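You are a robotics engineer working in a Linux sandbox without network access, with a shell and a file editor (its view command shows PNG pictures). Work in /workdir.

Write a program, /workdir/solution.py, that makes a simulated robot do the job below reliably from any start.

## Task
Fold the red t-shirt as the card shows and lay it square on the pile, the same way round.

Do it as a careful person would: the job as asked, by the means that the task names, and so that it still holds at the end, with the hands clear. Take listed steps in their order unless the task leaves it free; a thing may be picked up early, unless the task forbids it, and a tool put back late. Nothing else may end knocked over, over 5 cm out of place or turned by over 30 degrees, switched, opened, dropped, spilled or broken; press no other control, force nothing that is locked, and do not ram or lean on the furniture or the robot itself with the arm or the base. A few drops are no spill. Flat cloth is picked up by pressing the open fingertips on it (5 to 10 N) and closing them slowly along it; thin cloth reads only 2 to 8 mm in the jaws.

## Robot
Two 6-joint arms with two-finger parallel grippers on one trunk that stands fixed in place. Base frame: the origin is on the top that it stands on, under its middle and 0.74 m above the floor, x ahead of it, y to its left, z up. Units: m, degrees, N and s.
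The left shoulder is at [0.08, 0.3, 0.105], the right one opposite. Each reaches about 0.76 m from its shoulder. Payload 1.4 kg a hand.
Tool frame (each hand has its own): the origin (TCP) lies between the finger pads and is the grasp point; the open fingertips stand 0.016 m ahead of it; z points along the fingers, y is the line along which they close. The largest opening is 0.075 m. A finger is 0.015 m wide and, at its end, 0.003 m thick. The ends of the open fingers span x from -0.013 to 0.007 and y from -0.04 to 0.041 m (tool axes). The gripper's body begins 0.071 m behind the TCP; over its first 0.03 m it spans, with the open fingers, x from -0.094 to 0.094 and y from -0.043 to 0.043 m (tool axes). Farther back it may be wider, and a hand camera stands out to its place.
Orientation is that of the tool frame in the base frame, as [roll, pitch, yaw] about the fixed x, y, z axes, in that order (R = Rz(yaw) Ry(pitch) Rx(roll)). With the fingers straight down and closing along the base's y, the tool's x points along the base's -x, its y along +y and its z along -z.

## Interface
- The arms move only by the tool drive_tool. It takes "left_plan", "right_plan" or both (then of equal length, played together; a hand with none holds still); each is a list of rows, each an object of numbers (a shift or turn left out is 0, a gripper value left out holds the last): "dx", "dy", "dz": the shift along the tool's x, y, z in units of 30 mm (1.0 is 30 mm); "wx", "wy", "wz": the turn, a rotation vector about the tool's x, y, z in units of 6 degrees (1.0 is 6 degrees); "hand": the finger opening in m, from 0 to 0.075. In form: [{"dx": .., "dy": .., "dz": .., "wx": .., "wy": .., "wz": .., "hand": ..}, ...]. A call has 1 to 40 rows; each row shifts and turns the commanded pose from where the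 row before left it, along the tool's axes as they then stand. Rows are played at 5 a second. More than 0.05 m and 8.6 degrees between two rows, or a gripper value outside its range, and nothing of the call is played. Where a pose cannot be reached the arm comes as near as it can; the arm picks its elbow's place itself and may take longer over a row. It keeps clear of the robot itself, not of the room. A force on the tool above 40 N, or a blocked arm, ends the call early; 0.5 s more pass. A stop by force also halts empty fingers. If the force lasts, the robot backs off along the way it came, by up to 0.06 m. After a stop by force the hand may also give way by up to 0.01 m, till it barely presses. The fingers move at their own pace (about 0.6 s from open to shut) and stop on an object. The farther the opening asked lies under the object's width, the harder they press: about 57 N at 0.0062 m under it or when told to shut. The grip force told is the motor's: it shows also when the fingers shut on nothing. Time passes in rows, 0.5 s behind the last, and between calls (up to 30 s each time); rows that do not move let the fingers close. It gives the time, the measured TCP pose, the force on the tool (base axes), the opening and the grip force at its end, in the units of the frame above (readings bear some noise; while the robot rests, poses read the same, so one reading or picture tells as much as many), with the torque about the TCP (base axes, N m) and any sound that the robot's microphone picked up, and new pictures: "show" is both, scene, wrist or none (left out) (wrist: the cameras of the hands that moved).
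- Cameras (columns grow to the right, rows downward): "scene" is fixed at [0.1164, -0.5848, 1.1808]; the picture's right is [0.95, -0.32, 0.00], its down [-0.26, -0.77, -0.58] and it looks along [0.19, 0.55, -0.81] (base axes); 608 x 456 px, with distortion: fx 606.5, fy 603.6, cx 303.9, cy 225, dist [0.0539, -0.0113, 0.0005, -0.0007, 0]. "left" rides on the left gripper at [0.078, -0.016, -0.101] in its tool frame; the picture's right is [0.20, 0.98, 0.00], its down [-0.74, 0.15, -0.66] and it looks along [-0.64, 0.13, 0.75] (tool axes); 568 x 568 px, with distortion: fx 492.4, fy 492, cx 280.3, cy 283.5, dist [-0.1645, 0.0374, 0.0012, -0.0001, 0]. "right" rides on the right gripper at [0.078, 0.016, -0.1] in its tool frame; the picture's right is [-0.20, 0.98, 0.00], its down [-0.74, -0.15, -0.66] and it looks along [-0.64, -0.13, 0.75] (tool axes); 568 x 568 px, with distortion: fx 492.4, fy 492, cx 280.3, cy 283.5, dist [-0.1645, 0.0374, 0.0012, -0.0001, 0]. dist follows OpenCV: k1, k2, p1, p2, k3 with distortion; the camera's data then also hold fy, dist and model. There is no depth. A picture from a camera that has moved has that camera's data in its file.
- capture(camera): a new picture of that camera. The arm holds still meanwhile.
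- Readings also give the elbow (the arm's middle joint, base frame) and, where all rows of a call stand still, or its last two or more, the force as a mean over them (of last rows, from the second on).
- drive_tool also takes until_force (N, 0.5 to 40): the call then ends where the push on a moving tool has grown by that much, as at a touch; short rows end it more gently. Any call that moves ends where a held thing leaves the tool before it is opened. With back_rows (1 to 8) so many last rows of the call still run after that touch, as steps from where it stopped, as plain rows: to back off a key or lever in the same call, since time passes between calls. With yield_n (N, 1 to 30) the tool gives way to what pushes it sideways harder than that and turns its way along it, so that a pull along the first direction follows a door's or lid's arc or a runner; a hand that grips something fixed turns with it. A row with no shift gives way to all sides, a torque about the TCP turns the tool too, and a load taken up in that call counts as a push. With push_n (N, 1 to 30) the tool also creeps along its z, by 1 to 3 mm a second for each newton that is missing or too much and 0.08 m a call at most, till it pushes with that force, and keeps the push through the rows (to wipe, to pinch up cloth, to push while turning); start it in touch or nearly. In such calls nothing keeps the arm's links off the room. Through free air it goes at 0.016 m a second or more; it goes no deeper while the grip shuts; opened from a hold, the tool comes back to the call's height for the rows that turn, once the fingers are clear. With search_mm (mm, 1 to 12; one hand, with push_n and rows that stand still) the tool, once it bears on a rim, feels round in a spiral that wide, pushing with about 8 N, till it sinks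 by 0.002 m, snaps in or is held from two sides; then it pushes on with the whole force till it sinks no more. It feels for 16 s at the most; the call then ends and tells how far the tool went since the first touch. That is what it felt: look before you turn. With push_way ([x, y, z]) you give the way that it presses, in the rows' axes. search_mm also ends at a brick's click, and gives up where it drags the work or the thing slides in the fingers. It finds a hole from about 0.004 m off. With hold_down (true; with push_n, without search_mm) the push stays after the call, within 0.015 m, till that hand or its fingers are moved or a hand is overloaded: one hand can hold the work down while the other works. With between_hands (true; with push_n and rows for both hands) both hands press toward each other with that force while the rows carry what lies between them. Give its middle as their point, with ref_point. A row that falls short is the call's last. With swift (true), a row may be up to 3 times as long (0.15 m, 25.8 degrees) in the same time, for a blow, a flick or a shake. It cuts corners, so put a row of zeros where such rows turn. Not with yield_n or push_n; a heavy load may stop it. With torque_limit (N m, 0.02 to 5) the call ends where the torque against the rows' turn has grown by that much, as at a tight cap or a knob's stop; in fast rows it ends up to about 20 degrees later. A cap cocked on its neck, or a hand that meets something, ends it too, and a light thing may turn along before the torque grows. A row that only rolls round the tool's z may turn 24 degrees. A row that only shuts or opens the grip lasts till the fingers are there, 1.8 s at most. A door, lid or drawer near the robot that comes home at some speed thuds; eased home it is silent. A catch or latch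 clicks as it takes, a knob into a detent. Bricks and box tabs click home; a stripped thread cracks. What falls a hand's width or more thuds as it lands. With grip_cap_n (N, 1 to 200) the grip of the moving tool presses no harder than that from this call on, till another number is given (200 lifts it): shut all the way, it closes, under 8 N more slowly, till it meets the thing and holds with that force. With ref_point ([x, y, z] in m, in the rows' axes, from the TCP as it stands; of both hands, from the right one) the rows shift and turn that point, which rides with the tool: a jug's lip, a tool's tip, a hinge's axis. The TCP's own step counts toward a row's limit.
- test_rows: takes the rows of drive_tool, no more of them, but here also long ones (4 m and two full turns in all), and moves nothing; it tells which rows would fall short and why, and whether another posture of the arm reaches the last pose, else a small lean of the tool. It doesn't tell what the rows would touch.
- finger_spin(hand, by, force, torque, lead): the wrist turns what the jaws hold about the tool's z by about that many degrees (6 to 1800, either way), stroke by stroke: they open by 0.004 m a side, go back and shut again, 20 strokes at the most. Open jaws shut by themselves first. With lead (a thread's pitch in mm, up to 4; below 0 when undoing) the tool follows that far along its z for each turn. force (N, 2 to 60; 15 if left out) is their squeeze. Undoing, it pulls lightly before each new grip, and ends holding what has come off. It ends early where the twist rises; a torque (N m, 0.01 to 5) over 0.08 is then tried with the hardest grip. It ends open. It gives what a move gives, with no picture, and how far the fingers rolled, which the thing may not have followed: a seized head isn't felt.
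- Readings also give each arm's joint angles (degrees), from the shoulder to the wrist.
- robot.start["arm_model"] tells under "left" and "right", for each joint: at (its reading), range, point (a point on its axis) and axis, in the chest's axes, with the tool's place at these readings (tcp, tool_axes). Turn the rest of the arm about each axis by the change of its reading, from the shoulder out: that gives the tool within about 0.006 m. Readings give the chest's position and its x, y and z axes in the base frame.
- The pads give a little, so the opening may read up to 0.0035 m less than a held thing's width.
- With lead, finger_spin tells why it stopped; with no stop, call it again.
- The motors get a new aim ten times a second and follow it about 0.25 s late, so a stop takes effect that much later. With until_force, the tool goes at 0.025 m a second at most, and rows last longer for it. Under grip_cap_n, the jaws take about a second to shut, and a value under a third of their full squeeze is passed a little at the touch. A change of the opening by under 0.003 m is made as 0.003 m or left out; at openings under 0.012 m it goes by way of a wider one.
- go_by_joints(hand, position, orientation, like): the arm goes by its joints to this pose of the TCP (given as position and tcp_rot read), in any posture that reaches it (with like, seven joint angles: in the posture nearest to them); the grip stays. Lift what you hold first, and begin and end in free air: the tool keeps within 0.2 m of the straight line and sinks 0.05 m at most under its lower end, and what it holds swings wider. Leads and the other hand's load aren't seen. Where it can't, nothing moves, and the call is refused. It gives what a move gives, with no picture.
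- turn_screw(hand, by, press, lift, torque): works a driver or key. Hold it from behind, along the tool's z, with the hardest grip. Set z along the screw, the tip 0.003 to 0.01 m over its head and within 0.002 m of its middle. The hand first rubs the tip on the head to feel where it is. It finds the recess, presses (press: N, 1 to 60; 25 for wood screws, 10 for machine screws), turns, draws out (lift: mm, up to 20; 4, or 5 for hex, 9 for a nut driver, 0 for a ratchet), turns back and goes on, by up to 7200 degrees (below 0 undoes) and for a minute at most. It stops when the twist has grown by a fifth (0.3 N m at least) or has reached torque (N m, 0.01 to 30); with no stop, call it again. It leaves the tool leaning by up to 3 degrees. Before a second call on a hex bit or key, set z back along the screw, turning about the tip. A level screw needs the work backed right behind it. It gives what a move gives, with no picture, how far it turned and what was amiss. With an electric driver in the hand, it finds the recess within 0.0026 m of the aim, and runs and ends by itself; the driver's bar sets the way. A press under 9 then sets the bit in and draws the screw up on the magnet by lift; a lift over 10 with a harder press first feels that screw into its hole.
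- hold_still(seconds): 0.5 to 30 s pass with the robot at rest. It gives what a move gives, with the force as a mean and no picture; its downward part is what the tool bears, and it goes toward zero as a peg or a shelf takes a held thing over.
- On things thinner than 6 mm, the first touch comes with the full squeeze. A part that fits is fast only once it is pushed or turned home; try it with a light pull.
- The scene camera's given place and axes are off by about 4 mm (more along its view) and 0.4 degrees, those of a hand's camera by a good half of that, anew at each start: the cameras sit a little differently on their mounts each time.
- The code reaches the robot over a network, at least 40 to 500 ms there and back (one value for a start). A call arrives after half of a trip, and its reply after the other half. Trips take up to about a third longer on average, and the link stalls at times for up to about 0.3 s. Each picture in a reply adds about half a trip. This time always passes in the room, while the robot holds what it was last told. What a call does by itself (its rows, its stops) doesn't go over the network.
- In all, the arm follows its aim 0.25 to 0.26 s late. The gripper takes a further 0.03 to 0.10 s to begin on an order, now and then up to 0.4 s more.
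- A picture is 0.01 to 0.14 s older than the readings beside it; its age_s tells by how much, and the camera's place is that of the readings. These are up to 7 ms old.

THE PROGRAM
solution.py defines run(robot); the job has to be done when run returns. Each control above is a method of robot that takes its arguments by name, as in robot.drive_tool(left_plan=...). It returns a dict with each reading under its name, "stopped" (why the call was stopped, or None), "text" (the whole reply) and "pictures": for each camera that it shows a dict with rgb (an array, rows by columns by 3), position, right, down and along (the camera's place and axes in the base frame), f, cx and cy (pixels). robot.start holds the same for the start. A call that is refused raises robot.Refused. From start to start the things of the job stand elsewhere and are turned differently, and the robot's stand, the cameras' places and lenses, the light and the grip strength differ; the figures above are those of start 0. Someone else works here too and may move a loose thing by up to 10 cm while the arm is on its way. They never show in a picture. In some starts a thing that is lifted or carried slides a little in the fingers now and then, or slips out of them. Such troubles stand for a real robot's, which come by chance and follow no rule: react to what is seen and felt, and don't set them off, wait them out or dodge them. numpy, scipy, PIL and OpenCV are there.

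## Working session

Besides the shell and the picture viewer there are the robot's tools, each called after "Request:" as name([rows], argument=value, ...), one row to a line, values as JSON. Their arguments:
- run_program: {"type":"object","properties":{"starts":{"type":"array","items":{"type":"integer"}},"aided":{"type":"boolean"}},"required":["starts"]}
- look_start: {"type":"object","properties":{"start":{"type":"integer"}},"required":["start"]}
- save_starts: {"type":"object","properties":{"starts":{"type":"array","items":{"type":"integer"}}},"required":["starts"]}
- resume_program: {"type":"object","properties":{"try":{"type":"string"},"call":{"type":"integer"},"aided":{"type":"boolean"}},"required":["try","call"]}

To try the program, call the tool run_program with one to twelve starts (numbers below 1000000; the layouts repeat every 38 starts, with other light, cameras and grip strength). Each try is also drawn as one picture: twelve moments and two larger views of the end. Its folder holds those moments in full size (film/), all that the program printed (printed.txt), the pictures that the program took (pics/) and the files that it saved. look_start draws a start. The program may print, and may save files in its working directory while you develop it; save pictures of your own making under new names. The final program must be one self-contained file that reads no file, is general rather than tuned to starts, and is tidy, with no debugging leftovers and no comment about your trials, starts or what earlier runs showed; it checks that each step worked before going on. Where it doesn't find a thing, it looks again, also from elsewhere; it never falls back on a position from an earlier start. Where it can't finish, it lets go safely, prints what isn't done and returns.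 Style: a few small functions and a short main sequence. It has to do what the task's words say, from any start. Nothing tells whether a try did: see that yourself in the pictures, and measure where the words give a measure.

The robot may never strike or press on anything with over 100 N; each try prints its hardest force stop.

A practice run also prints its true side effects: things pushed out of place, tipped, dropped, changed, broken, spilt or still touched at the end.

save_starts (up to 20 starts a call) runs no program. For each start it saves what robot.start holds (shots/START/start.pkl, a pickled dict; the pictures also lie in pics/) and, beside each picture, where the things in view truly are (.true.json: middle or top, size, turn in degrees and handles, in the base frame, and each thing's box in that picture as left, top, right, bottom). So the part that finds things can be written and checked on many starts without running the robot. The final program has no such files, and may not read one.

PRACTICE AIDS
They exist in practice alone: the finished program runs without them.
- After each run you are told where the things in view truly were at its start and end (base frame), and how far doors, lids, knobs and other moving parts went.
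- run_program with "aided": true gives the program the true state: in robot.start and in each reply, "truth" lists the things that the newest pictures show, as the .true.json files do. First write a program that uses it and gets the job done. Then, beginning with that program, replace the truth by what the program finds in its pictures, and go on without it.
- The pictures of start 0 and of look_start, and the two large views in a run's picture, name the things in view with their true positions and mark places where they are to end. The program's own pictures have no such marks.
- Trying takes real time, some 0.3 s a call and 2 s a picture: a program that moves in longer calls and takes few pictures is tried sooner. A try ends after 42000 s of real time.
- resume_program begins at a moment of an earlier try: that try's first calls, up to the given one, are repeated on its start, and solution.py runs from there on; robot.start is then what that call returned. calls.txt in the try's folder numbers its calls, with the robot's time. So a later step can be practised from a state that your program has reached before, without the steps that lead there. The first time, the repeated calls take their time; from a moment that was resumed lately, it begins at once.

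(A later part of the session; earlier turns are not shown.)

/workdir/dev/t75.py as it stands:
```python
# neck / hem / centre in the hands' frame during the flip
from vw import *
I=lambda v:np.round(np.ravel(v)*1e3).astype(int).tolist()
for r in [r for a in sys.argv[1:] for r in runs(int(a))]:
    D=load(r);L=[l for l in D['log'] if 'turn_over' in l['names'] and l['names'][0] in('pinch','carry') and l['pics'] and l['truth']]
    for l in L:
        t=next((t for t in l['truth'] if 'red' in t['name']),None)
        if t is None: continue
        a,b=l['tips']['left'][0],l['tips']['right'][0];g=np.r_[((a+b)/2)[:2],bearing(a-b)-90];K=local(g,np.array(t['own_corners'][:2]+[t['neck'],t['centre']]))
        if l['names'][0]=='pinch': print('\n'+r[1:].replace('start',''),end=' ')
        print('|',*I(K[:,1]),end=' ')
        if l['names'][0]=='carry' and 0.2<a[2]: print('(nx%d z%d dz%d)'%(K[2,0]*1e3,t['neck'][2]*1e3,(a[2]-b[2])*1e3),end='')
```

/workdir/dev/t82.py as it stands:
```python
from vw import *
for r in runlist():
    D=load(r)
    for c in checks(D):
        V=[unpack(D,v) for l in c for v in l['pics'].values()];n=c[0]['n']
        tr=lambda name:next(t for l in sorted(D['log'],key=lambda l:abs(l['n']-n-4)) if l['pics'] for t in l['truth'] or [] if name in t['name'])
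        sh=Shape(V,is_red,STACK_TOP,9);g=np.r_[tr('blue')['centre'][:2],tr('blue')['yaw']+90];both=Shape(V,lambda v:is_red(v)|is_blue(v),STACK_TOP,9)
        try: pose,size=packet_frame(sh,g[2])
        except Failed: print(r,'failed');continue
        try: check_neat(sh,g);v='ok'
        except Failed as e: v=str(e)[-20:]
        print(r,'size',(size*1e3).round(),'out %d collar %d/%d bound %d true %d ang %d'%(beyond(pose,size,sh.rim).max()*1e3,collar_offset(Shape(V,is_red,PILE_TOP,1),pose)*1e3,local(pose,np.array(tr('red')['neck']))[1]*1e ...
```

```bash
cd /workdir/dev; cat parts/h_job.py
```

```text
# ----------------------------------------------------------------------------------------------------- the job

def far_corners(room, shirt, trail, by_hem):
    """The two corners of the shirt that are most likely its cuffs, and the directions in which they point.

    In a heap they lie far apart, away from the collar, which sticks out most. After a lay by the hem they stick
    out sideways. After any other lay, one is the corner that trailed and the other lies farthest from it.
    """
    points, outward, angles = shirt.tips()
    if len(points) < 3:
        (points, outward), angles = along(shirt.rim, 0.05), 0
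    apart = norm(points[:, None] - points)
    doubt = room.crowding(points[:, None], 0.015) / 30 + angles / 1500
    worth = -least_strain(np.stack(np.broadcast_arrays(points[:, None], points), 2)[:, :, None]) / 300 - (apart < 0.1)
    if not trail.any():
        doubt += apart[at(depth_in(shirt.depth > 0.05), points).argmin()] < 0.08
    elif by_hem:
        doubt += dot(points - shirt.centre, trail) < -0.03
    else:
        worth[(dot(points, trail) + worth.max(1) - doubt).argmax()] += 1
    both = list(np.unravel_index((worth + apart - doubt - doubt[:, None]).argmax(), worth.shape))
    return points[both], outward[both]


def lay_by_corners(arms, room, shirt, by_hem):
    corners, outward = far_corners(room, shirt, arms.trail, by_hem)
    order = left_first(corners[None])
    grips, yaw = (corners - 0.013 * outward)[order], bearing(outward)[order]
    hang_and_lay(arms, room, shirt, grips, yaw, open_lay(room, grips, yaw), opening=0.04, slack=45, lag=0.025)


def lay_by_hem(arms, room, shirt, corners):
    """Takes little cloth, with the fingers turned so that the hem's very edge is taut: else the hem rolls over."""
    corners = corners[left_first(corners[None])]
    across = bearing(corners[0] - corners[1])
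    side = np.sign(wrap(bearing(shirt.centre - corners[1]) - across))
    inward, yaw = toward(across + 90 * side), across + side * np.array([-15, 15])
    grips = np.array([shirt.edge(point, inward) + 0.006 * inward
                      for point in narrowed(corners, norm(corners[0] - corners[1]) - 0.05)])
    hang_and_lay(arms, room, shirt, grips, yaw, flat_lay(room, grips, yaw), opening=0.04)


def spread_out(arms, room):
    """Hangs the shirt from far corners until its hem shows, and lays it flat by the hem."""
    hem_lays = tries = 0
    for _ in range(14):
        shirt, tries = survey(arms, room), tries + 1
        frame = hem_lays and flat_frame(shirt)
        if frame:
            return shirt, *frame
        hem = hem_corners(shirt, arms.trail) if hem_lays < 2 and tries < 3 else None
        with may_miss(arms, Failed):
            if hem is not None:
                lay_by_hem(arms, room, shirt, hem)
            elif tries < 5:
                lay_by_corners(arms, room, shirt, hem_lays > 0)
            else:
                heap_up(arms, room, shirt, CELLS[shirt.depth > 0.015], 0)
            hem_lays, tries = 0 if hem is None else hem_lays + 1, 0
    raise Failed("the shirt would not lie flat")


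def lay_over(arms, room, shirt, pose, line, side):
    """Hangs the shirt from the line of a side fold and lays it on its other face, with that side folded in."""
    inward = toward(pose[2] + np.array([180, 0]))[::side]
    edge = np.array([shirt.edge(point, way) for point, way in zip(put(pose, line), inward)])
    grips = edge + np.array([[0.02], [HEM_GRIP]])[::side] * inward
    lay = put(room.strips[side][1], laying_sideways(side))
    hang_and_lay(arms, room, shirt, grips, pose[2], lay, opening=(0.036, 0.045)[::side])


@persistent
def turn_flat_shirt(arms, room):
    """Spreads the shirt and turns it over once; returns the side that is folded in and whether it is face down."""
    shirt, pose, hem = spread_out(arms, room)
    side = min(room.strips, key=lambda s: room.strips[s][0] + first_cost(room, put(pose, fold_line(hem, s))))
    lay_over(arms, room, shirt, pose, fold_line(hem, side), side)
    return side, shows_print(shirt)


def fold_sides(arms, room, side, face_down):
    """Turns the shirt over till it is face down with one side folded in well, then folds in the other side."""
    for _ in range(5):
        shirt = survey(arms, room)
        pose, middle = half_frame(shirt, side)
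        face_down = face_down and not shows_print(shirt)
        with may_miss(arms):
            if face_down and abs(middle) < 0.02 and is_even(shirt, pose, side):
                return fold_second_side(arms, room, shirt, pose, side, np.clip(middle, 0, 0.008))
            border = shirt.border(pose, -side, [HEM_GRIP - LENGTH])[0]
            lay_over(arms, room, shirt, pose, fold_line(-LENGTH, side, border, middle), side)
            face_down = not face_down
    raise Failed("the first side would not fold in evenly")


def fold_second_side(arms, room, shirt, pose, side, wider):
    """Folds the hem's corner and the sleeve over; returns the pose of the strip."""
    hem = shirt.extreme(pose, (-1, -side), x=(-1, -0.3)) + vec(0.018)
    cuff = shirt.extreme(pose, (0.3, -side), x=(-0.25, 1)) + vec(-0.018, side * 0.01)
    fold = np.array([vec(0, -side * y) for y in (min(STRIP, -side * hem[1] - 0.058), STRIP + wider)])

    def land(points):
        return put(pose, local(pose, points) * [1, -1, 1] + 2 * fold + 0.008 * UP)

    fold_over(arms, room, shirt, put(pose, [hem, cuff]), toward(pose[2] + 90 * side), land, 0.1, 0.9)
    return shifted(pose, 0, -side * wider / 2)


@persistent
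def fold_hem(arms, room, near):
    """Folds the hem up to the collar; returns the pose of the packet."""
    shirt = survey(arms, room, 0.006)
    xs = np.linspace(0.03 - LENGTH, -0.05, 10)
    left, right = shirt.border(near, 1, xs), shirt.border(near, -1, xs)
    slope, offset = np.polyfit(xs, (left - right) / 2, 1)
    strip = shifted(near, 0, offset, np.degrees(slope))
    if np.abs(local(strip, shirt.rim)[:, 1]).max() > STRIP + 0.022 or (left + right).min() < 2 * STRIP - 0.05:
        raise Failed("the sides are not folded in straight")
    corners = np.array([shirt.extreme(strip, (-1, side)) - vec(0, 0.02 * side) for side in (1, -1)])
    top = shirt.extreme(strip, (1, 0))[0]
    crease = top - PILE_SIZE[0] - 0.015
    land = put(strip, (corners - corners.mean(0)) * [0, 1, 0] + vec(2 * crease - corners[:, 0].mean() - BITE, 0, 0.02))
    fold_over(arms, room, shirt, put(strip, corners), toward(strip[2]), lambda _: land, 0.13, 0.45, range(-40, 41, 20))
    return shifted(strip, top - PILE_SIZE[0] / 2)


def bring(arms, room, look, plan_move, near, goal, within):
    """Slides the packet or the pile until it lies within (distance, angle) of the goal; returns its pose."""
    for _ in range(9):
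        shape, near, _ = look(arms, room, near)
        if look is not find_packet:
            room.pile = near
        there = norm(level(near - goal)) < within[0] and abs(wrap(near[2] - goal[2])) < within[1]
        move = None if there else plan_move(room, near, goal)
        if move is None:
            return near
        with may_miss(arms, Failed):
            press_on(arms, shape, move.path, move.opening, move.force)
            if look is not find_packet:
                room.home, room.pile = room.own_place(), move.end
            slide(arms, move.path, move.force)
            near = move.end
    raise Failed("a folded shirt would not slide into place")


@persistent
def turn_over(arms, room, near):
    """Lifts the packet by its fold and lays it on the pile, on its other face."""
    views = overhead_views(arms, room, find_pile(arms, room, room.pile)[1], PILE_TOP)
    room.pile = pile_frame(Shape(views, is_blue, 0.035, doubt=1))
    room.keep_off(room.pile)
    shirt, pose, size = find_packet(arms, room, near)
    inward, fold = toward(pose[2]), put(pose, [(-size[0] / 2, y) for y in (FLIP_GRIP, -FLIP_GRIP)])
    edge = np.array([shirt.edge(point, inward) for point in fold])
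    lift = edge + (FLIP_LIFT[..., :1] + PILE_SIZE[0] / 2) * inward + FLIP_LIFT[..., 2:] * UP
    path = plan_flip(room, lift, put(room.pile, FLIP_LAY))
    pinch(arms, shirt, path, 0.062, 8)
    for first, last, speed in ((2, 7, 0.12), (7, 9, 0.1), (9, -2, 0.1)):
        carry(arms, path, first, last, speed)
    let_go(arms, path, 0.032)


def pat_smooth(arms, room, shirt, pose, allowed):
    """Pats the shirt down where it stands higher above the pile than allowed; returns whether it did anywhere."""
    cells = put(pose, np.stack(np.meshgrid(np.arange(-0.12, 0.12, 0.001), np.arange(-0.1, 0.1, 0.001)), -1))
    heights, sure = relief(shirt.views, cells, PILE_TOP + np.arange(0, 0.06, 0.002))
    heights = cv2.GaussianBlur((heights - PILE_TOP) * (sure > 0.2) * (shirt.inside(cells) > 0.012), (0, 0), 3)
    for pats in range(5):
        if heights.max() < allowed:
            return pats > 0
        bump = cells.reshape(-1, 3)[heights.argmax()]
        heights[norm(cells - bump) < 0.04] = 0
        path = plan_either(room, bump + (PILE_TOP + np.array([[0.012], [0.013]])) * UP, np.full(2, pose[2] + 90), 0, 0)
        with may_miss(arms):
            press_on(arms, shirt, path, 0.03, 0)
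            arms.go(path.step(0, speed=0.15))
            arms.park()
    return True


def smooth_and_check(arms, room, pose):
    for allowed in (0.031, 0.035, None):
        shirt = Shape(overhead_views(arms, room, pose, STACK_TOP), is_red, STACK_TOP, doubt=9)
        if not (allowed and pat_smooth(arms, room, shirt, pose, allowed)):
            return check_neat(shirt, pose)


def stack(arms, room, packet):
    """Draws the pile within reach of both hands and turns the packet over onto it; returns its pose there."""
    room.pile = find_pile(arms, room, room.pile)[1]
    for _ in range(3):
        spot, dock = flip_places(room, packet)
        packet = bring(arms, room, find_packet, plan_slide, packet, spot, (0.02, 10))
        room.keep_off(packet)
        pile = bring(arms, room, find_pile, plan_tow, room.pile, dock, (0.03, 180))
        if abs(wrap(pile - dock)[2]) < 15 and too_near(packet, pile) < 30:
            break
    turn_over(arms, room, packet)
    pose = find_stack(arms, room, room.pile)[1]
    smooth_and_check(arms, room, pose)
    return pose


def push_home(arms, room, near):
    room.keep_off()
    pose = bring(arms, room, find_stack, plan_push, near, room.home, (0.015, 12))
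    if norm(local(room.home, pose)) > 0.045 or abs(wrap(pose[2] - room.home[2])) > 28:
        raise Failed("the pile is not back in its place")
    pat_smooth(arms, room, *find_stack(arms, room, pose)[:2], 0.033)


def take_off_pile(arms, room):
    """Lays the shirt on the table, if any of it lies on the pile."""
    for _ in range(4):
        room.keep_off(room.pile)
        shirt = find(arms, room, close_views(arms, room, vec(*room.pile[:2], PILE_TOP), 3), is_red, PILE_TOP)
        depth = np.minimum(shirt.depth, -beyond(room.pile, PILE_SIZE, CELLS))
        if depth.max() < 0.015:
            return
        with may_miss(arms):
            heap_up(arms, room, shirt, CELLS[depth >= min(depth.max(), 0.05)], PILE_TOP)
    raise Failed("the shirt would not come off the pile")


def prepare(arms):
    """Calibrates the arms, charts the room, draws the pile aside if it is in the way, and chooses where to work."""
    if arms.room:
        take_off_pile(arms, arms.room)
    arms.park()
    room = arms.room = Room(*calibrate(arms), earlier=arms.room)
    room.pile = find_pile(arms, room, room.pile)[1]
    room.keep_off()
    bring(arms, room, find_pile, plan_tow, room.pile, out_of_the_way(room), (0.03, 180))
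    room.keep_off(room.pile)
    room.strips = {side: strip_place(room, side) for side in (1, -1)}
    return room


def fold_and_stack(arms):
    room = prepare(arms)
    side, face_down = turn_flat_shirt(arms, room)
    strip = fold_sides(arms, room, side, face_down)
    packet = fold_hem(arms, room, strip)
    pile = stack(arms, room, packet)
    if room.home is not None:
        push_home(arms, room, pile)


def put_pile_back(arms, room):
    take_off_pile(arms, room)
    room.keep_off()
    bring(arms, room, find_pile, plan_tow, room.pile, room.home, (0.025, 180))


def succeeds(job, arms, *known):
    """Whether a job gets done; where it doesn't, the hands let go."""
    try:
        job(arms, *known)
        return True
    except Failed as trouble:
        print("Letting go:", trouble)
        put_down(arms)
        return False


def run(robot):
    arms = Arms(robot)
    if any(succeeds(fold_and_stack, arms) for _ in range(ATTEMPTS)):
        print("The shirt is folded and lies on the pile.")
        return
    print("Not done: the shirt does not lie neatly folded on the pile.")
    if arms.room and arms.room.home is not None and not succeeds(put_pile_back, arms, arms.room):
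        print("Not done: the pile is not back in its place.")
```

Request:
run_program(starts=[278,279,280,281,282,283,284,285,286,287,288,289], aided=true)

```text
start 278: the program ran to its end; ended at 793 s after 349 calls; force stops 0; side effects: none; picture: runs/048_start278/film.png
truly, at the start (base frame, m): red t-shirt middle [0.183, 0.076, 0.028], its own corners (two of the hem, then the upper outer ends) [[0.213, 0.018, 0.002], [0.258, 0.098, 0.002], [0.257, 0.139, 0.001], [0.153, -0.012, 0.001]], the middle of its top edge [0.13, 0.163, 0.002], 20% lying open; folded blue t-shirt middle [0.501, 0.257, 0.031], turned 67.0 degrees; folded yellow t-shirt middle [0.494, 0.268, 0.01], turned 65.0 degrees; folding card middle [0.271, 0.511, 0.133], turned 36.0 degrees
truly, at the end (base frame, m): red t-shirt middle [0.481, 0.132, 0.054], its own corners (two of the hem, then the upper outer ends) [[0.401, 0.072, 0.043], [0.408, 0.198, 0.043], [0.431, 0.079, 0.062], [0.466, 0.136, 0.052]], the middle of its top edge [0.36, 0.139, 0.043], 29% lying open; folding card middle [0.271, 0.511, 0.133], turned 36.0 degrees; folded blue t-shirt middle [0.449, 0.153, 0.031], turned 83.0 degrees; folded yellow t-shirt middle [0.443, 0.163, 0.01], turned 81.0 degrees
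Letting go: the shirt does not lie square on the pile
late

start 279: the program ran to its end; ended at 739 s after 304 calls; force stops 0; side effects: none; picture: runs/048_start279/film.png
truly, at the start (base frame, m): red t-shirt middle [0.286, 0.159, 0.028], its own corners (two of the hem, then the upper outer ends) [[0.294, 0.094, 0.002], [0.363, 0.155, 0.002], [0.376, 0.193, 0.001], [0.228, 0.086, 0.001]], the middle of its top edge [0.265, 0.259, 0.002], 20% lying open; folded blue t-shirt middle [0.585, 0.397, 0.031], turned 29.0 degrees; folded yellow t-shirt middle [0.588, 0.409, 0.01], turned 26.0 degrees; folding card middle [0.42, 0.69, 0.133], turned 41.0 degrees
truly, at the end (base frame, m): red t-shirt middle [0.421, 0.147, 0.056], its own corners (two of the hem, then the upper outer ends) [[0.346, 0.093, 0.054], [0.404, 0.202, 0.043], [0.343, 0.117, 0.061], [0.413, 0.178, 0.053]], the middle of its top edge [0.286, 0.199, 0.039], 29% lying open; folded blue t-shirt middle [0.399, 0.158, 0.031], turned 75.0 degrees; folded yellow t-shirt middle [0.394, 0.172, 0.01], turned 72.0 degrees
Letting go: the shirt on the pile is not neat
late

start 280: the program ran to its end; ended at 708 s after 316 calls; force stops 0; side effects: none; picture: runs/048_start280/film.png
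truly, at the start (base frame, m): red t-shirt middle [0.273, 0.052, 0.028], its own corners (two of the hem, then the upper outer ends) [[0.28, -0.013, 0.002], [0.351, 0.045, 0.002], [0.365, 0.084, 0.001], [0.213, -0.019, 0.001]], the middle of its top edge [0.256, 0.153, 0.002], 21% lying open; folded blue t-shirt middle [0.502, 0.303, 0.031], turned 53.0 degrees; folded yellow t-shirt middle [0.493, 0.314, 0.01], turned 51.0 degrees; folding card middle [0.352, 0.616, 0.133], turned 56.0 degrees
truly, at the end (base frame, m): red t-shirt middle [0.458, 0.131, 0.058], its own corners (two of the hem, then the upper outer ends) [[0.383, 0.09, 0.043], [0.425, 0.192, 0.049], [0.367, 0.104, 0.048], [0.45, 0.119, 0.056]], the middle of its top edge [0.342, 0.162, 0.043], 26% lying open; folded blue t-shirt middle [0.415, 0.153, 0.031], turned 74.0 degrees; folded yellow t-shirt middle [0.411, 0.166, 0.01], turned 72.0 degrees; folding card middle [0.352, 0.616, 0.133], turned 56.0 degrees
Letting go: the shirt does not lie square on the pile
late

start 281: the program ran to its end; ended at 975 s after 348 calls; force stops 0; side effects: none; picture: runs/048_start281/film.png
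truly, at the start (base frame, m): red t-shirt middle [0.173, 0.049, 0.028], its own corners (two of the hem, then the upper outer ends) [[0.179, -0.016, 0.002], [0.25, 0.042, 0.002], [0.264, 0.081, 0.001], [0.112, -0.021, 0.001]], the middle of its top edge [0.156, 0.15, 0.002], 20% lying open; folded blue t-shirt middle [0.575, 0.286, 0.031], turned 51.0 degrees; folded yellow t-shirt middle [0.568, 0.297, 0.01], turned 49.0 degrees; folding card middle [0.412, 0.601, 0.133], turned 50.0 degrees
truly, at the end (base frame, m): red t-shirt middle [0.272, 0.065, 0.007], its own corners (two of the hem, then the upper outer ends) [[0.297, -0.172, 0.006], [0.522, 0.033, 0.002], [0.38, 0.293, 0.028], [0.068, -0.059, 0.003]], the middle of its top edge [0.279, 0.063, 0.006], 67% lying open; folding card middle [0.412, 0.601, 0.133], turned 50.0 degrees; folded blue t-shirt middle [0.576, 0.353, 0.031], turned 51.0 degrees; folded yellow t-shirt middle [0.569, 0.364, 0.01], turned 48.0 degrees
Looking again: the fingers shut on no cloth
Looking again: the shirt's edge is not where it should be
Letting go: the shirt would not lie flat
late

start 282: the program ran to its end; ended at 773 s after 363 calls; force stops 0; side effects: none; picture: runs/048_start282/film.png
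truly, at the start (base frame, m): red t-shirt middle [0.309, 0.195, 0.028], its own corners (two of the hem, then the upper outer ends) [[0.361, 0.155, 0.002], [0.366, 0.247, 0.002], [0.347, 0.284, 0.001], [0.321, 0.102, 0.001]], the middle of its top edge [0.223, 0.25, 0.002], 21% lying open; folded blue t-shirt middle [0.448, 0.417, 0.031], turned 45.0 degrees; folded yellow t-shirt middle [0.446, 0.431, 0.01], turned 42.0 degrees; folding card middle [0.297, 0.652, 0.133], turned 40.0 degrees
truly, at the end (base frame, m): red t-shirt middle [0.472, 0.396, 0.055], its own corners (two of the hem, then the upper outer ends) [[0.403, 0.39, 0.046], [0.465, 0.502, 0.044], [0.388, 0.382, 0.054], [0.465, 0.427, 0.054]], the middle of its top edge [0.375, 0.489, 0.043], 28% lying open; folded blue t-shirt middle [0.458, 0.409, 0.031], turned 55.0 degrees; folded yellow t-shirt middle [0.439, 0.409, 0.01], turned 55.0 degrees; folding card middle [0.297, 0.652, 0.133], turned 40.0 degrees
The shirt is folded and lies on the pile.

start 283: the program ran to its end; ended at 751 s after 319 calls; force stops 0; side effects: none; picture: runs/048_start283/film.png
truly, at the start (base frame, m): red t-shirt middle [0.327, 0.137, 0.028], its own corners (two of the hem, then the upper outer ends) [[0.36, 0.08, 0.002], [0.4, 0.163, 0.002], [0.397, 0.203, 0.001], [0.302, 0.047, 0.001]], the middle of its top edge [0.27, 0.221, 0.002], 20% lying open; folded blue t-shirt middle [0.625, 0.391, 0.031], turned 21.0 degrees; folded yellow t-shirt middle [0.626, 0.398, 0.01], turned 18.0 degrees; folding card middle [0.459, 0.681, 0.133], turned 34.0 degrees
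truly, at the end (base frame, m): red t-shirt middle [0.427, 0.14, 0.053], its own corners (two of the hem, then the upper outer ends) [[0.314, 0.102, 0.046], [0.426, 0.261, 0.036], [0.356, 0.109, 0.055], [0.405, 0.175, 0.049]], the middle of its top edge [0.332, 0.19, 0.043], 28% lying open; folded blue t-shirt middle [0.409, 0.159, 0.031], turned 67.0 degrees; folded yellow t-shirt middle [0.403, 0.172, 0.01], turned 65.0 degrees
Letting go: the shirt on the pile is not neat
late

start 284: the program ran to its end; ended at 1390 s after 614 calls; force stops 0; side effects: none; picture: runs/048_start284/film.png
truly, at the start (base frame, m): red t-shirt middle [0.259, 0.064, 0.028], its own corners (two of the hem, then the upper outer ends) [[0.298, 0.012, 0.002], [0.328, 0.099, 0.002], [0.319, 0.139, 0.001], [0.245, -0.028, 0.001]], the middle of its top edge [0.191, 0.141, 0.002], 20% lying open; folded blue t-shirt middle [0.54, 0.375, 0.031], turned 49.0 degrees; folded yellow t-shirt middle [0.534, 0.389, 0.01], turned 46.0 degrees; folding card middle [0.31, 0.651, 0.133], turned 46.0 degrees
truly, at the end (base frame, m): red t-shirt middle [0.433, 0.131, 0.058], its own corners (two of the hem, then the upper outer ends) [[0.365, 0.074, 0.043], [0.42, 0.174, 0.043], [0.33, 0.176, 0.043], [0.403, 0.159, 0.048]], the middle of its top edge [0.292, 0.124, 0.025], 29% lying open; folded blue t-shirt middle [0.42, 0.151, 0.031], turned 73.0 degrees; folded yellow t-shirt middle [0.416, 0.166, 0.01], turned 70.0 degrees; folding card middle [0.31, 0.651, 0.133], turned 46.0 degrees
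Letting go: the shirt does not lie square on the pile
Letting go: the shirt does not lie square on the pile
late

start 285: the program ran to its end; ended at 679 s after 323 calls; force stops 0; side effects: none; picture: runs/048_start285/film.png
truly, at the start (base frame, m): red t-shirt middle [0.218, 0.129, 0.028], its own corners (two of the hem, then the upper outer ends) [[0.239, 0.067, 0.002], [0.295, 0.139, 0.002], [0.3, 0.18, 0.001], [0.175, 0.046, 0.001]], the middle of its top edge [0.179, 0.223, 0.002], 20% lying open; folded blue t-shirt middle [0.499, 0.333, 0.031], turned 68.0 degrees; folded yellow t-shirt middle [0.493, 0.344, 0.01], turned 65.0 degrees; folding card middle [0.292, 0.575, 0.133], turned 55.0 degrees
truly, at the end (base frame, m): red t-shirt middle [0.474, 0.157, 0.054], its own corners (two of the hem, then the upper outer ends) [[0.386, 0.124, 0.043], [0.448, 0.245, 0.059], [0.397, 0.102, 0.061], [0.442, 0.192, 0.048]], the middle of its top edge [0.349, 0.178, 0.043], 29% lying open; folded blue t-shirt middle [0.44, 0.171, 0.031], turned 80.0 degrees; folding card middle [0.292, 0.575, 0.133], turned 55.0 degrees; folded yellow t-shirt middle [0.434, 0.182, 0.01], turned 78.0 degrees
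#134 ['let_go', 'hang_and_lay'] left hand out of reach, approached as far as the arm can: row 1 (row 1: the arm can't take that pose from this posture; short by 0.0 m and 3.0 degrees
Letting go: the shirt does not lie square on the pile
late

start 286: the program ran to its end; ended at 955 s after 423 calls; force stops 0; side effects: none; picture: runs/048_start286/film.png
truly, at the start (base frame, m): red t-shirt middle [0.283, 0.213, 0.028], its own corners (two of the hem, then the upper outer ends) [[0.323, 0.161, 0.002], [0.353, 0.248, 0.002], [0.345, 0.288, 0.001], [0.269, 0.121, 0.001]], the middle of its top edge [0.216, 0.29, 0.002], 20% lying open; folded blue t-shirt middle [0.558, 0.541, 0.031], turned 72.0 degrees; folded yellow t-shirt middle [0.553, 0.554, 0.01], turned 70.0 degrees; folding card middle [0.28, 0.715, 0.133], turned 49.0 degrees
truly, at the end (base frame, m): red t-shirt middle [0.566, 0.521, 0.054], its own corners (two of the hem, then the upper outer ends) [[0.489, 0.499, 0.045], [0.51, 0.586, 0.044], [0.493, 0.48, 0.061], [0.556, 0.558, 0.054]], the middle of its top edge [0.443, 0.564, 0.043], 28% lying open; folded yellow t-shirt middle [0.534, 0.538, 0.01], turned 73.0 degrees; folded blue t-shirt middle [0.543, 0.539, 0.031], turned 73.0 degrees; folding card middle [0.28, 0.715, 0.133], turned 49.0 degrees
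The shirt is folded and lies on the pile.

start 287: the program ran to its end; ended at 1049 s after 474 calls; force stops 0; side effects: none; picture: runs/048_start287/film.png
truly, at the start (base frame, m): red t-shirt middle [0.285, 0.151, 0.028], its own corners (two of the hem, then the upper outer ends) [[0.29, 0.086, 0.002], [0.362, 0.143, 0.002], [0.376, 0.181, 0.001], [0.223, 0.081, 0.001]], the middle of its top edge [0.269, 0.252, 0.002], 20% lying open; folded blue t-shirt middle [0.622, 0.426, 0.031], turned 48.0 degrees; folded yellow t-shirt middle [0.617, 0.439, 0.01], turned 46.0 degrees; folding card middle [0.411, 0.644, 0.133], turned 30.0 degrees
truly, at the end (base frame, m): red t-shirt middle [0.631, 0.404, 0.055], its own corners (two of the hem, then the upper outer ends) [[0.539, 0.412, 0.044], [0.637, 0.476, 0.049], [0.55, 0.391, 0.061], [0.625, 0.445, 0.051]], the middle of its top edge [0.517, 0.471, 0.043], 28% lying open; folding card middle [0.411, 0.644, 0.133], turned 30.0 degrees; folded blue t-shirt middle [0.613, 0.428, 0.031], turned 53.0 degrees
The shirt is folded and lies on the pile.

start 288: the program ran to its end; ended at 711 s after 319 calls; force stops 0; side effects: none; picture: runs/048_start288/film.png
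truly, at the start (base frame, m): red t-shirt middle [0.316, 0.189, 0.028], its own corners (two of the hem, then the upper outer ends) [[0.367, 0.148, 0.002], [0.375, 0.239, 0.002], [0.357, 0.276, 0.001], [0.324, 0.096, 0.001]], the middle of its top edge [0.232, 0.247, 0.002], 20% lying open; folded blue t-shirt middle [0.604, 0.353, 0.031], turned 46.0 degrees; folded yellow t-shirt middle [0.602, 0.366, 0.01], turned 43.0 degrees; folding card middle [0.42, 0.71, 0.133], turned 27.0 degrees
truly, at the end (base frame, m): red t-shirt middle [0.463, 0.119, 0.055], its own corners (two of the hem, then the upper outer ends) [[0.387, 0.051, 0.042], [0.421, 0.187, 0.043], [0.389, 0.087, 0.054], [0.448, 0.166, 0.059]], the middle of its top edge [0.324, 0.147, 0.043], 29% lying open; folded blue t-shirt middle [0.445, 0.136, 0.031], turned 77.0 degrees; folded yellow t-shirt middle [0.44, 0.149, 0.01], turned 74.0 degrees
Looking again: the fingers shut on no cloth
Letting go: the shirt does not lie square on the pile
late

start 289: the program ran to its end; ended at 689 s after 307 calls; force stops 0; side effects: none; picture: runs/048_start289/film.png
truly, at the start (base frame, m): red t-shirt middle [0.378, 0.148, 0.028], its own corners (two of the hem, then the upper outer ends) [[0.394, 0.084, 0.002], [0.455, 0.153, 0.002], [0.463, 0.193, 0.001], [0.329, 0.068, 0.001]], the middle of its top edge [0.345, 0.244, 0.002], 21% lying open; folded blue t-shirt middle [0.557, 0.324, 0.031], turned 45.0 degrees; folded yellow t-shirt middle [0.555, 0.338, 0.01], turned 43.0 degrees; folding card middle [0.298, 0.615, 0.133], turned 56.0 degrees
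truly, at the end (base frame, m): red t-shirt middle [0.46, 0.135, 0.054], its own corners (two of the hem, then the upper outer ends) [[0.372, 0.097, 0.044], [0.465, 0.218, 0.055], [0.395, 0.159, 0.045], [0.457, 0.161, 0.047]], the middle of its top edge [0.341, 0.199, 0.043], 32% lying open; folded blue t-shirt middle [0.447, 0.144, 0.031], turned 66.0 degrees; folded yellow t-shirt middle [0.44, 0.156, 0.01], turned 64.0 degrees; folding card middle [0.298, 0.615, 0.133], turned 56.0 degrees
Letting go: the shirt on the pile is not neat
late
```

```bash
cd /workdir/dev; python t82.py 48 2>&1 | tail -30; python t70.py 48 2>&1 | tail -20
```

```text
048_start278 size [225. 187.] out 9 collar 0/-4 bound 24 true 20 ang 8 e square on the pile
048_start279 size [245. 175.] out 3 collar 8/-4 bound 29 true 24 ang -5 the pile is not neat
048_start282 size [231. 184.] out 7 collar 19/-14 bound 16 true 12 ang 0 ok
048_start283 size [214. 209.] out 11 collar 2/-1 bound 32 true 18 ang 5 the pile is not neat
048_start285 size [233. 195.] out 9 collar 5/1 bound 24 true 19 ang 3 e square on the pile
048_start286 size [226. 176.] out 4 collar 14/-8 bound 16 true 16 ang 3 ok
048_start287 size [226. 190.] out 8 collar 8/12 bound 16 true 15 ang 1 ok
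048_start288 size [238. 182.] out 8 collar 0/4 bound 22 true 14 ang 0 e square on the pile
048_start289 size [235. 204.] out 9 collar 17/-17 bound 28 true 14 ang 2 the pile is not neat
048_start278 edges +x+y-x-y [-14, 21, 18, -10] tips [-7, 28, 23, -5] both [9, 0, 0, -7] neck [87, 25] top [35]
048_start279 edges +x+y-x-y [0, 6, 25, -8] tips [7, 15, 29, -1] both [0, 1, 0, -1] neck [120, -10] top [40]
048_start282 edges +x+y-x-y [13, 0, -2, 5] tips [21, 3, 2, 10] both [0, 0, 0, 0] neck [113, -17] top [35]
048_start283 edges +x+y-x-y [-12, 12, 4, 18] tips [-2, 19, 7, 28] both [11, 0, 0, 0] neck [83, 2] top [35]
048_start285 edges +x+y-x-y [-8, 9, 19, 9] tips [0, 15, 26, 15] both [7, 0, 0, 1] neck [91, 9] top [35]
048_start286 edges +x+y-x-y [-9, 11, 16, -15] tips [-4, 15, 19, -9] both [2, 0, 0, -11] neck [98, 11] top [35]
048_start287 edges +x+y-x-y [-8, 16, 13, -4] tips [-1, 22, 15, 3] both [3, 0, 0, -2] neck [99, 25] top [35]
048_start288 edges +x+y-x-y [10, 14, 8, -12] tips [15, 23, 12, -9] both [0, 0, 0, -6] neck [120, 17] top [40]
048_start289 edges +x+y-x-y [12, 15, 4, 8] tips [19, 20, 8, 17] both [0, 0, 0, 0] neck [119, -7] top [35]
```

View /workdir/tmp/t.png

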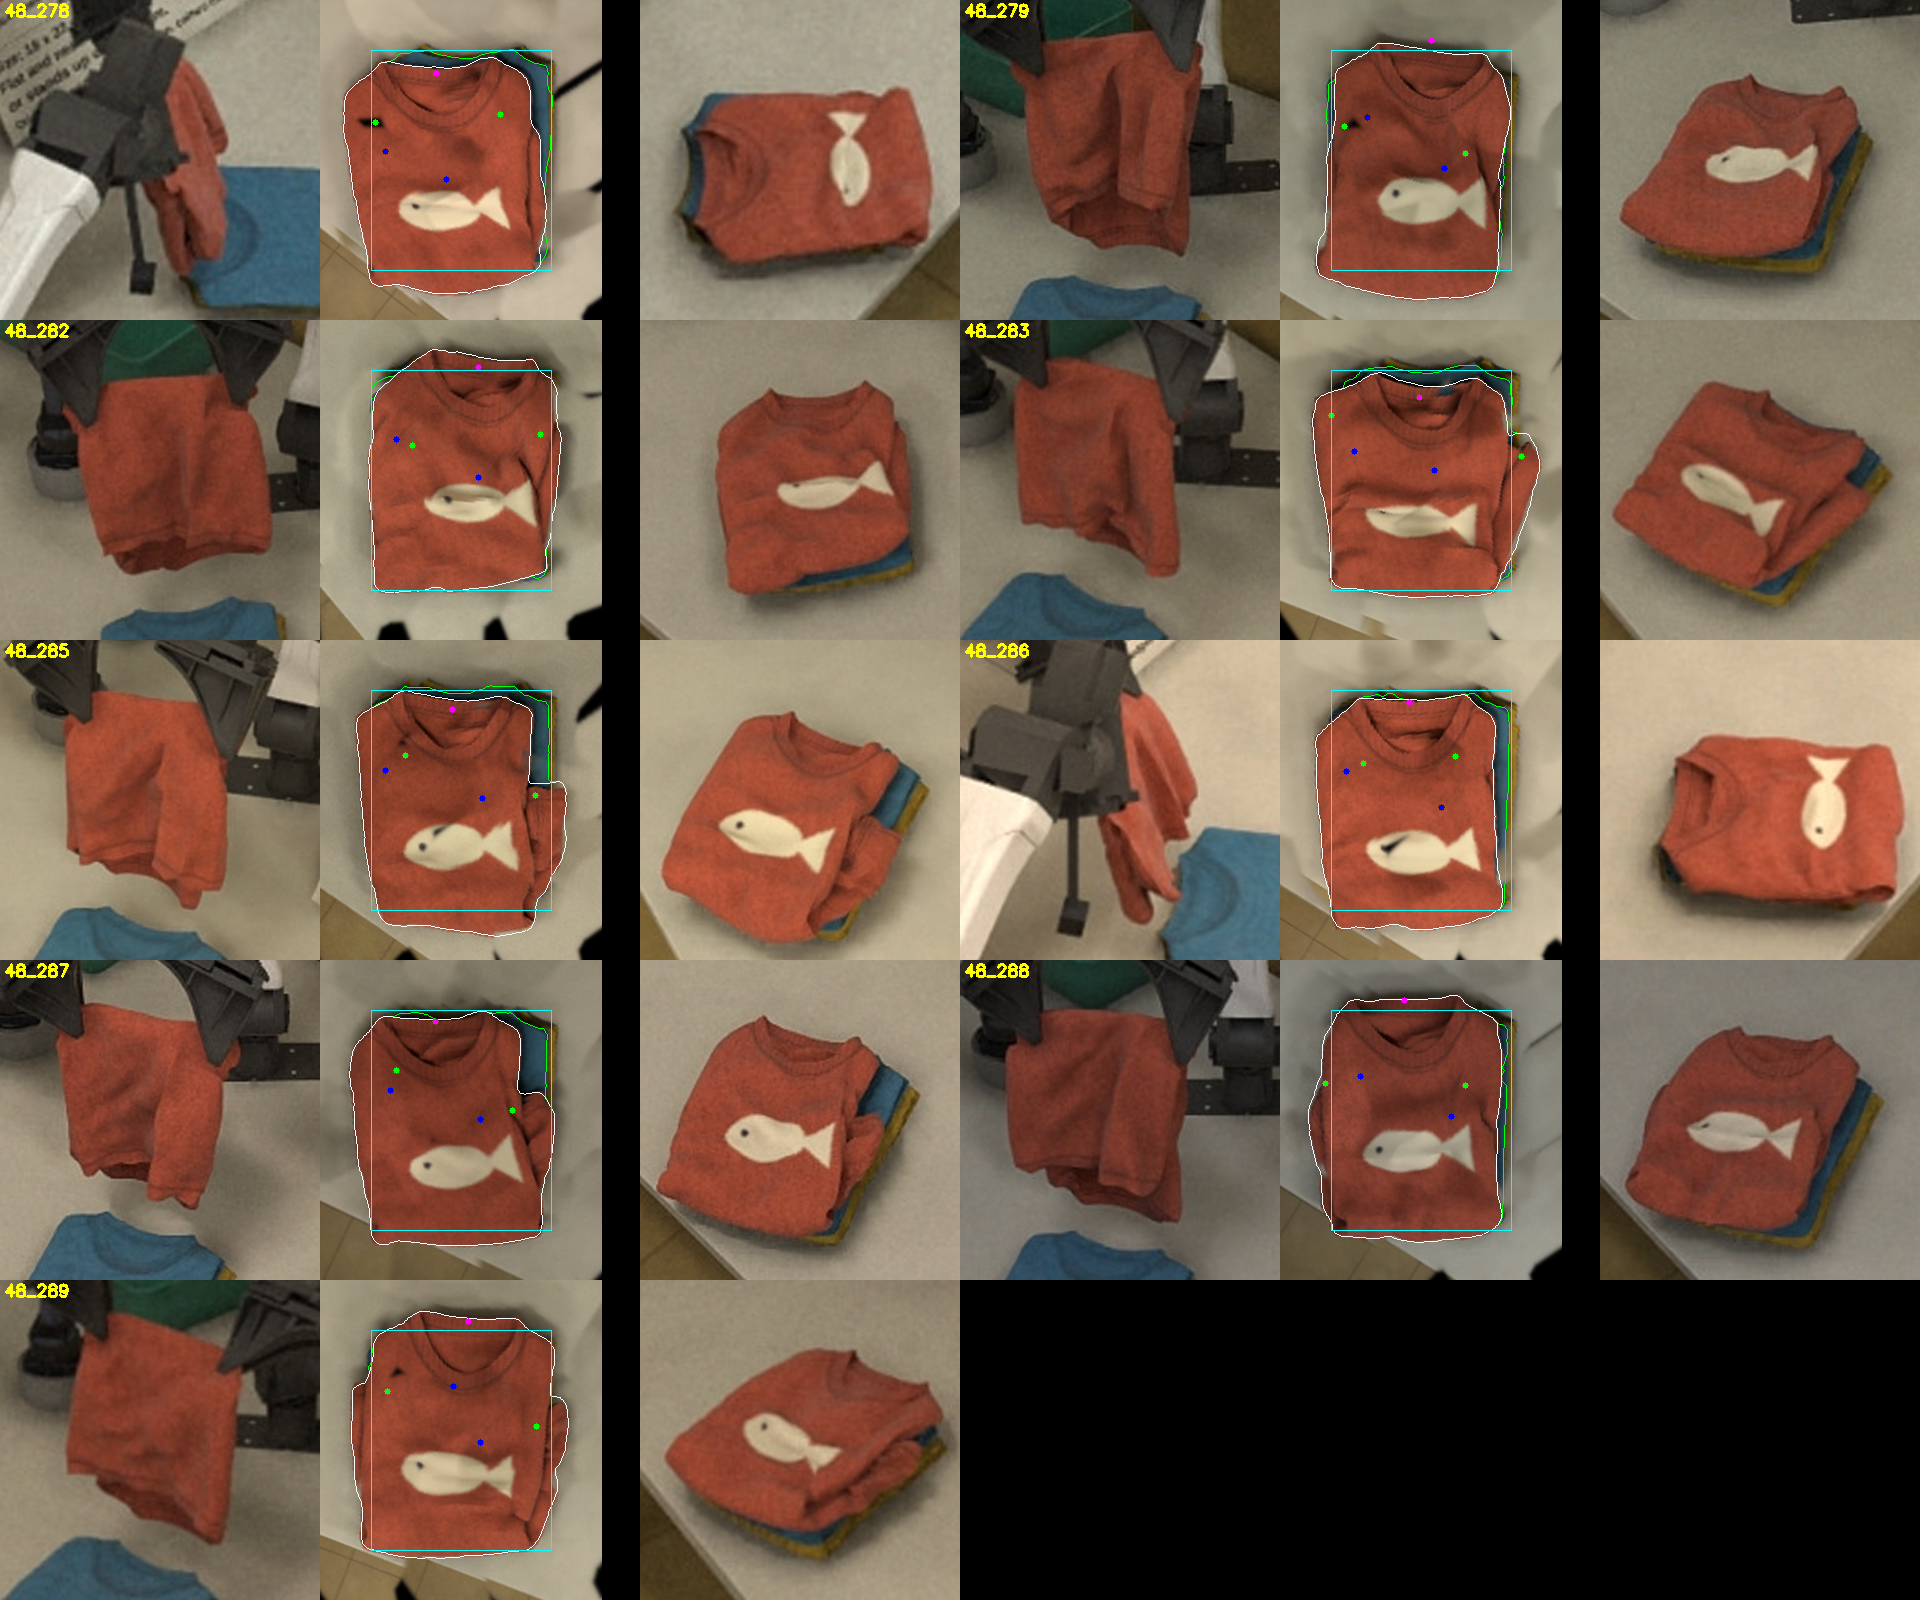

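```bash
cd /workdir/dev; ls -la ../runs/048_start280 ../runs/048_start284 | head -30; python t76.py 48 2>&1 | tail -14; python t75.py 48 2>&1 | tail -40
```

```text
../runs/048_start280:
total 24436
drwxr-xr-x   4 agent agent     4096 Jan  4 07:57 .
drwxr-xr-x 194 agent agent     4096 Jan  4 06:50 ..
-rw-r--r--   1 agent agent     7112 Jan  1  1970 calls.txt
drwxr-xr-x   2 agent agent     4096 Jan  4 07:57 film
-rw-r--r--   1 agent agent  1233334 Jan  1  1970 film.png
-rw-r--r--   1 agent agent 23581380 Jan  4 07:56 log.pkl
-rw-r--r--   1 agent agent    42206 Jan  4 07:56 notes.txt
drwxr-xr-x   2 agent agent    20480 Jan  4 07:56 pics
-rw-r--r--   1 agent agent       59 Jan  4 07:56 printed.txt
-rw-r--r--   1 agent agent    98711 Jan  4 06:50 solution.py

../runs/048_start284:
total 38500
drwxr-xr-x   4 agent agent     4096 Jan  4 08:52 .
drwxr-xr-x 194 agent agent     4096 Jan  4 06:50 ..
-rw-r--r--   1 agent agent    14144 Jan  1  1970 calls.txt
drwxr-xr-x   2 agent agent     4096 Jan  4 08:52 film
-rw-r--r--   1 agent agent  1193259 Jan  1  1970 film.png
-rw-r--r--   1 agent agent 37965228 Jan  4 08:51 log.pkl
-rw-r--r--   1 agent agent    80471 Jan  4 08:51 notes.txt
drwxr-xr-x   2 agent agent    36864 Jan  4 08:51 pics
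-rw-r--r--   1 agent agent      113 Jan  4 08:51 printed.txt
-rw-r--r--   1 agent agent    98711 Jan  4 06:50 solution.py
48_278 [[2, 1], [2, 16]] [[3, 0], [6, 7]] ['74', '78'] lean [-16, 34] [-16, 41] [-14, 40] [-13, 37] tw [15, -15] [15, -5] short [2, 11] span [131] skew [-10]
48_279 [[3, 0], [12, 5]] [[6, -4], [9, 2]] ['78', '81'] lean [-14, 32] [-7, 41] [-10, 42] [-10, 42] tw [10, 4] [15, -1] short [-4, -3] span [132] skew [6]
48_280 [[4, 1], [9, 11]] [[8, 0], [6, 7]] ['77', '65'] lean [-8, 40] [-8, 41] [-9, 42] [-10, 41] tw [12, -12] [17, -12] short [12, 10] span [129] skew [-4]
48_282 [[0, -4], [4, 0]] [[3, -5], [9, 2]] ['65', '72'] lean [-32, 24] [-29, 27] [-29, 27] [-28, 21] tw [13, -13] [15, -7] short [4, 7] span [134] skew [1]
48_283 [[1, 3], [10, 8]] [[3, 0], [7, 3]] ['75', '82'] lean [-20, 34] [-10, 39] [-6, 40] [-8, 42] tw [10, -11] [17, -15] short [9, 13] span [132] skew [-1]
48_284 [[1, 1], [11, 10]] [[6, 0], [9, 5]] ['81', '84'] lean [-10, 41] [-14, 41] [-13, 41] [-13, 39] tw [10, -10] [17, -9] short [-11, 3] span [134] skew [-24]
48_284 [[7, -3], [12, 4]] [[10, -7], [10, 2]] ['70', '81'] lean [-22, 34] [-20, 42] [-22, 42] [-22, 41] tw [12, -12] [18, -11] short [-19, -10] span [128] skew [-25]
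48_285 [[0, 3], [6, 10]] [[5, 1], [4, 4]] ['72', '82'] lean [-9, 40] [-11, 42] [-11, 42] [-11, 40] tw [-2, -12] [3, -10] short [4, 11] span [134] skew [-15]
48_286 [[2, -1], [5, 7]] [[7, -1], [4, 4]] ['73', '79'] lean [-14, 35] [-18, 41] [-20, 41] [-22, 40] tw [-1, -13] [3, -10] short [-1, -3] span [132] skew [-5]
48_287 [[6, -2], [8, 6]] [[7, -4], [8, 3]] ['75', '83'] lean [-22, 34] [-18, 41] [-21, 42] [-22, 41] tw [14, -14] [20, -13] short [8, 5] span [128] skew [0]
48_288 [[0, 4], [8, 8]] [[2, 0], [5, 2]] ['68', '79'] lean [-21, 34] [-23, 40] [-23, 41] [-23, 39] tw [11, -11] [18, -10] short [-2, 2] span [135] skew [-6]
48_289 [[0, 1], [0, 9]] [[4, -3], [4, 6]] ['66', '79'] lean [-10, 33] [-8, 41] [-6, 41] [-7, 42] tw [15, -14] [11, -12] short [7, 3] span [132] skew [1]

48_278 | -41 52 4 -5 | -71 35 -3 -10 (nx20 z72 dz2)| -80 38 -4 -14 | -88 38 -28 -18 
48_279 | -48 39 14 -1 | -50 35 13 -1 (nx-5 z58 dz5)| -57 34 15 -1 | -77 43 0 -2 
48_280 | -63 30 -19 -13 | -70 31 -23 -16 (nx14 z75 dz-4)| -72 35 -14 -15 | -81 30 -22 -19 
48_282 | -27 76 22 -1 | -37 72 27 0 (nx13 z63 dz3)| -44 61 22 -4 | -50 77 17 -4 
48_283 | -46 81 -1 -12 | -70 88 3 -11 (nx14 z77 dz4)| -78 93 4 -13 | -99 94 -12 -15 
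48_284 | -66 -1 -36 -17 | -82 11 -52 -20 (nx9 z55 dz0)| -91 9 -37 -20 | -93 37 -62 -24 
48_284 | -48 26 -34 -3 | -72 5 -58 -14 (nx-7 z52 dz-3)| -78 6 -45 -15 | -93 18 -66 -21 
48_285 | -31 56 5 -4 | -51 53 -11 -7 (nx15 z68 dz-3)| -52 49 -6 -9 | -61 62 -18 -11 
48_286 | -47 29 -3 -10 | -53 30 -10 -11 (nx10 z61 dz-5)| -54 24 -6 -12 | -59 33 -9 -14 
48_287 | -51 40 0 -5 | -45 32 -11 -6 (nx6 z65 dz-2)| -53 32 -2 -6 | -57 54 -19 -6 
48_288 | -68 18 -9 -11 | -73 33 -8 -9 (nx5 z50 dz0)| -78 37 -5 -9 | -99 41 -22 -13 
48_289 | -23 50 13 2 | -56 68 8 1 (nx14 z62 dz-3)| -59 73 10 1 | -73 74 6 1 
```

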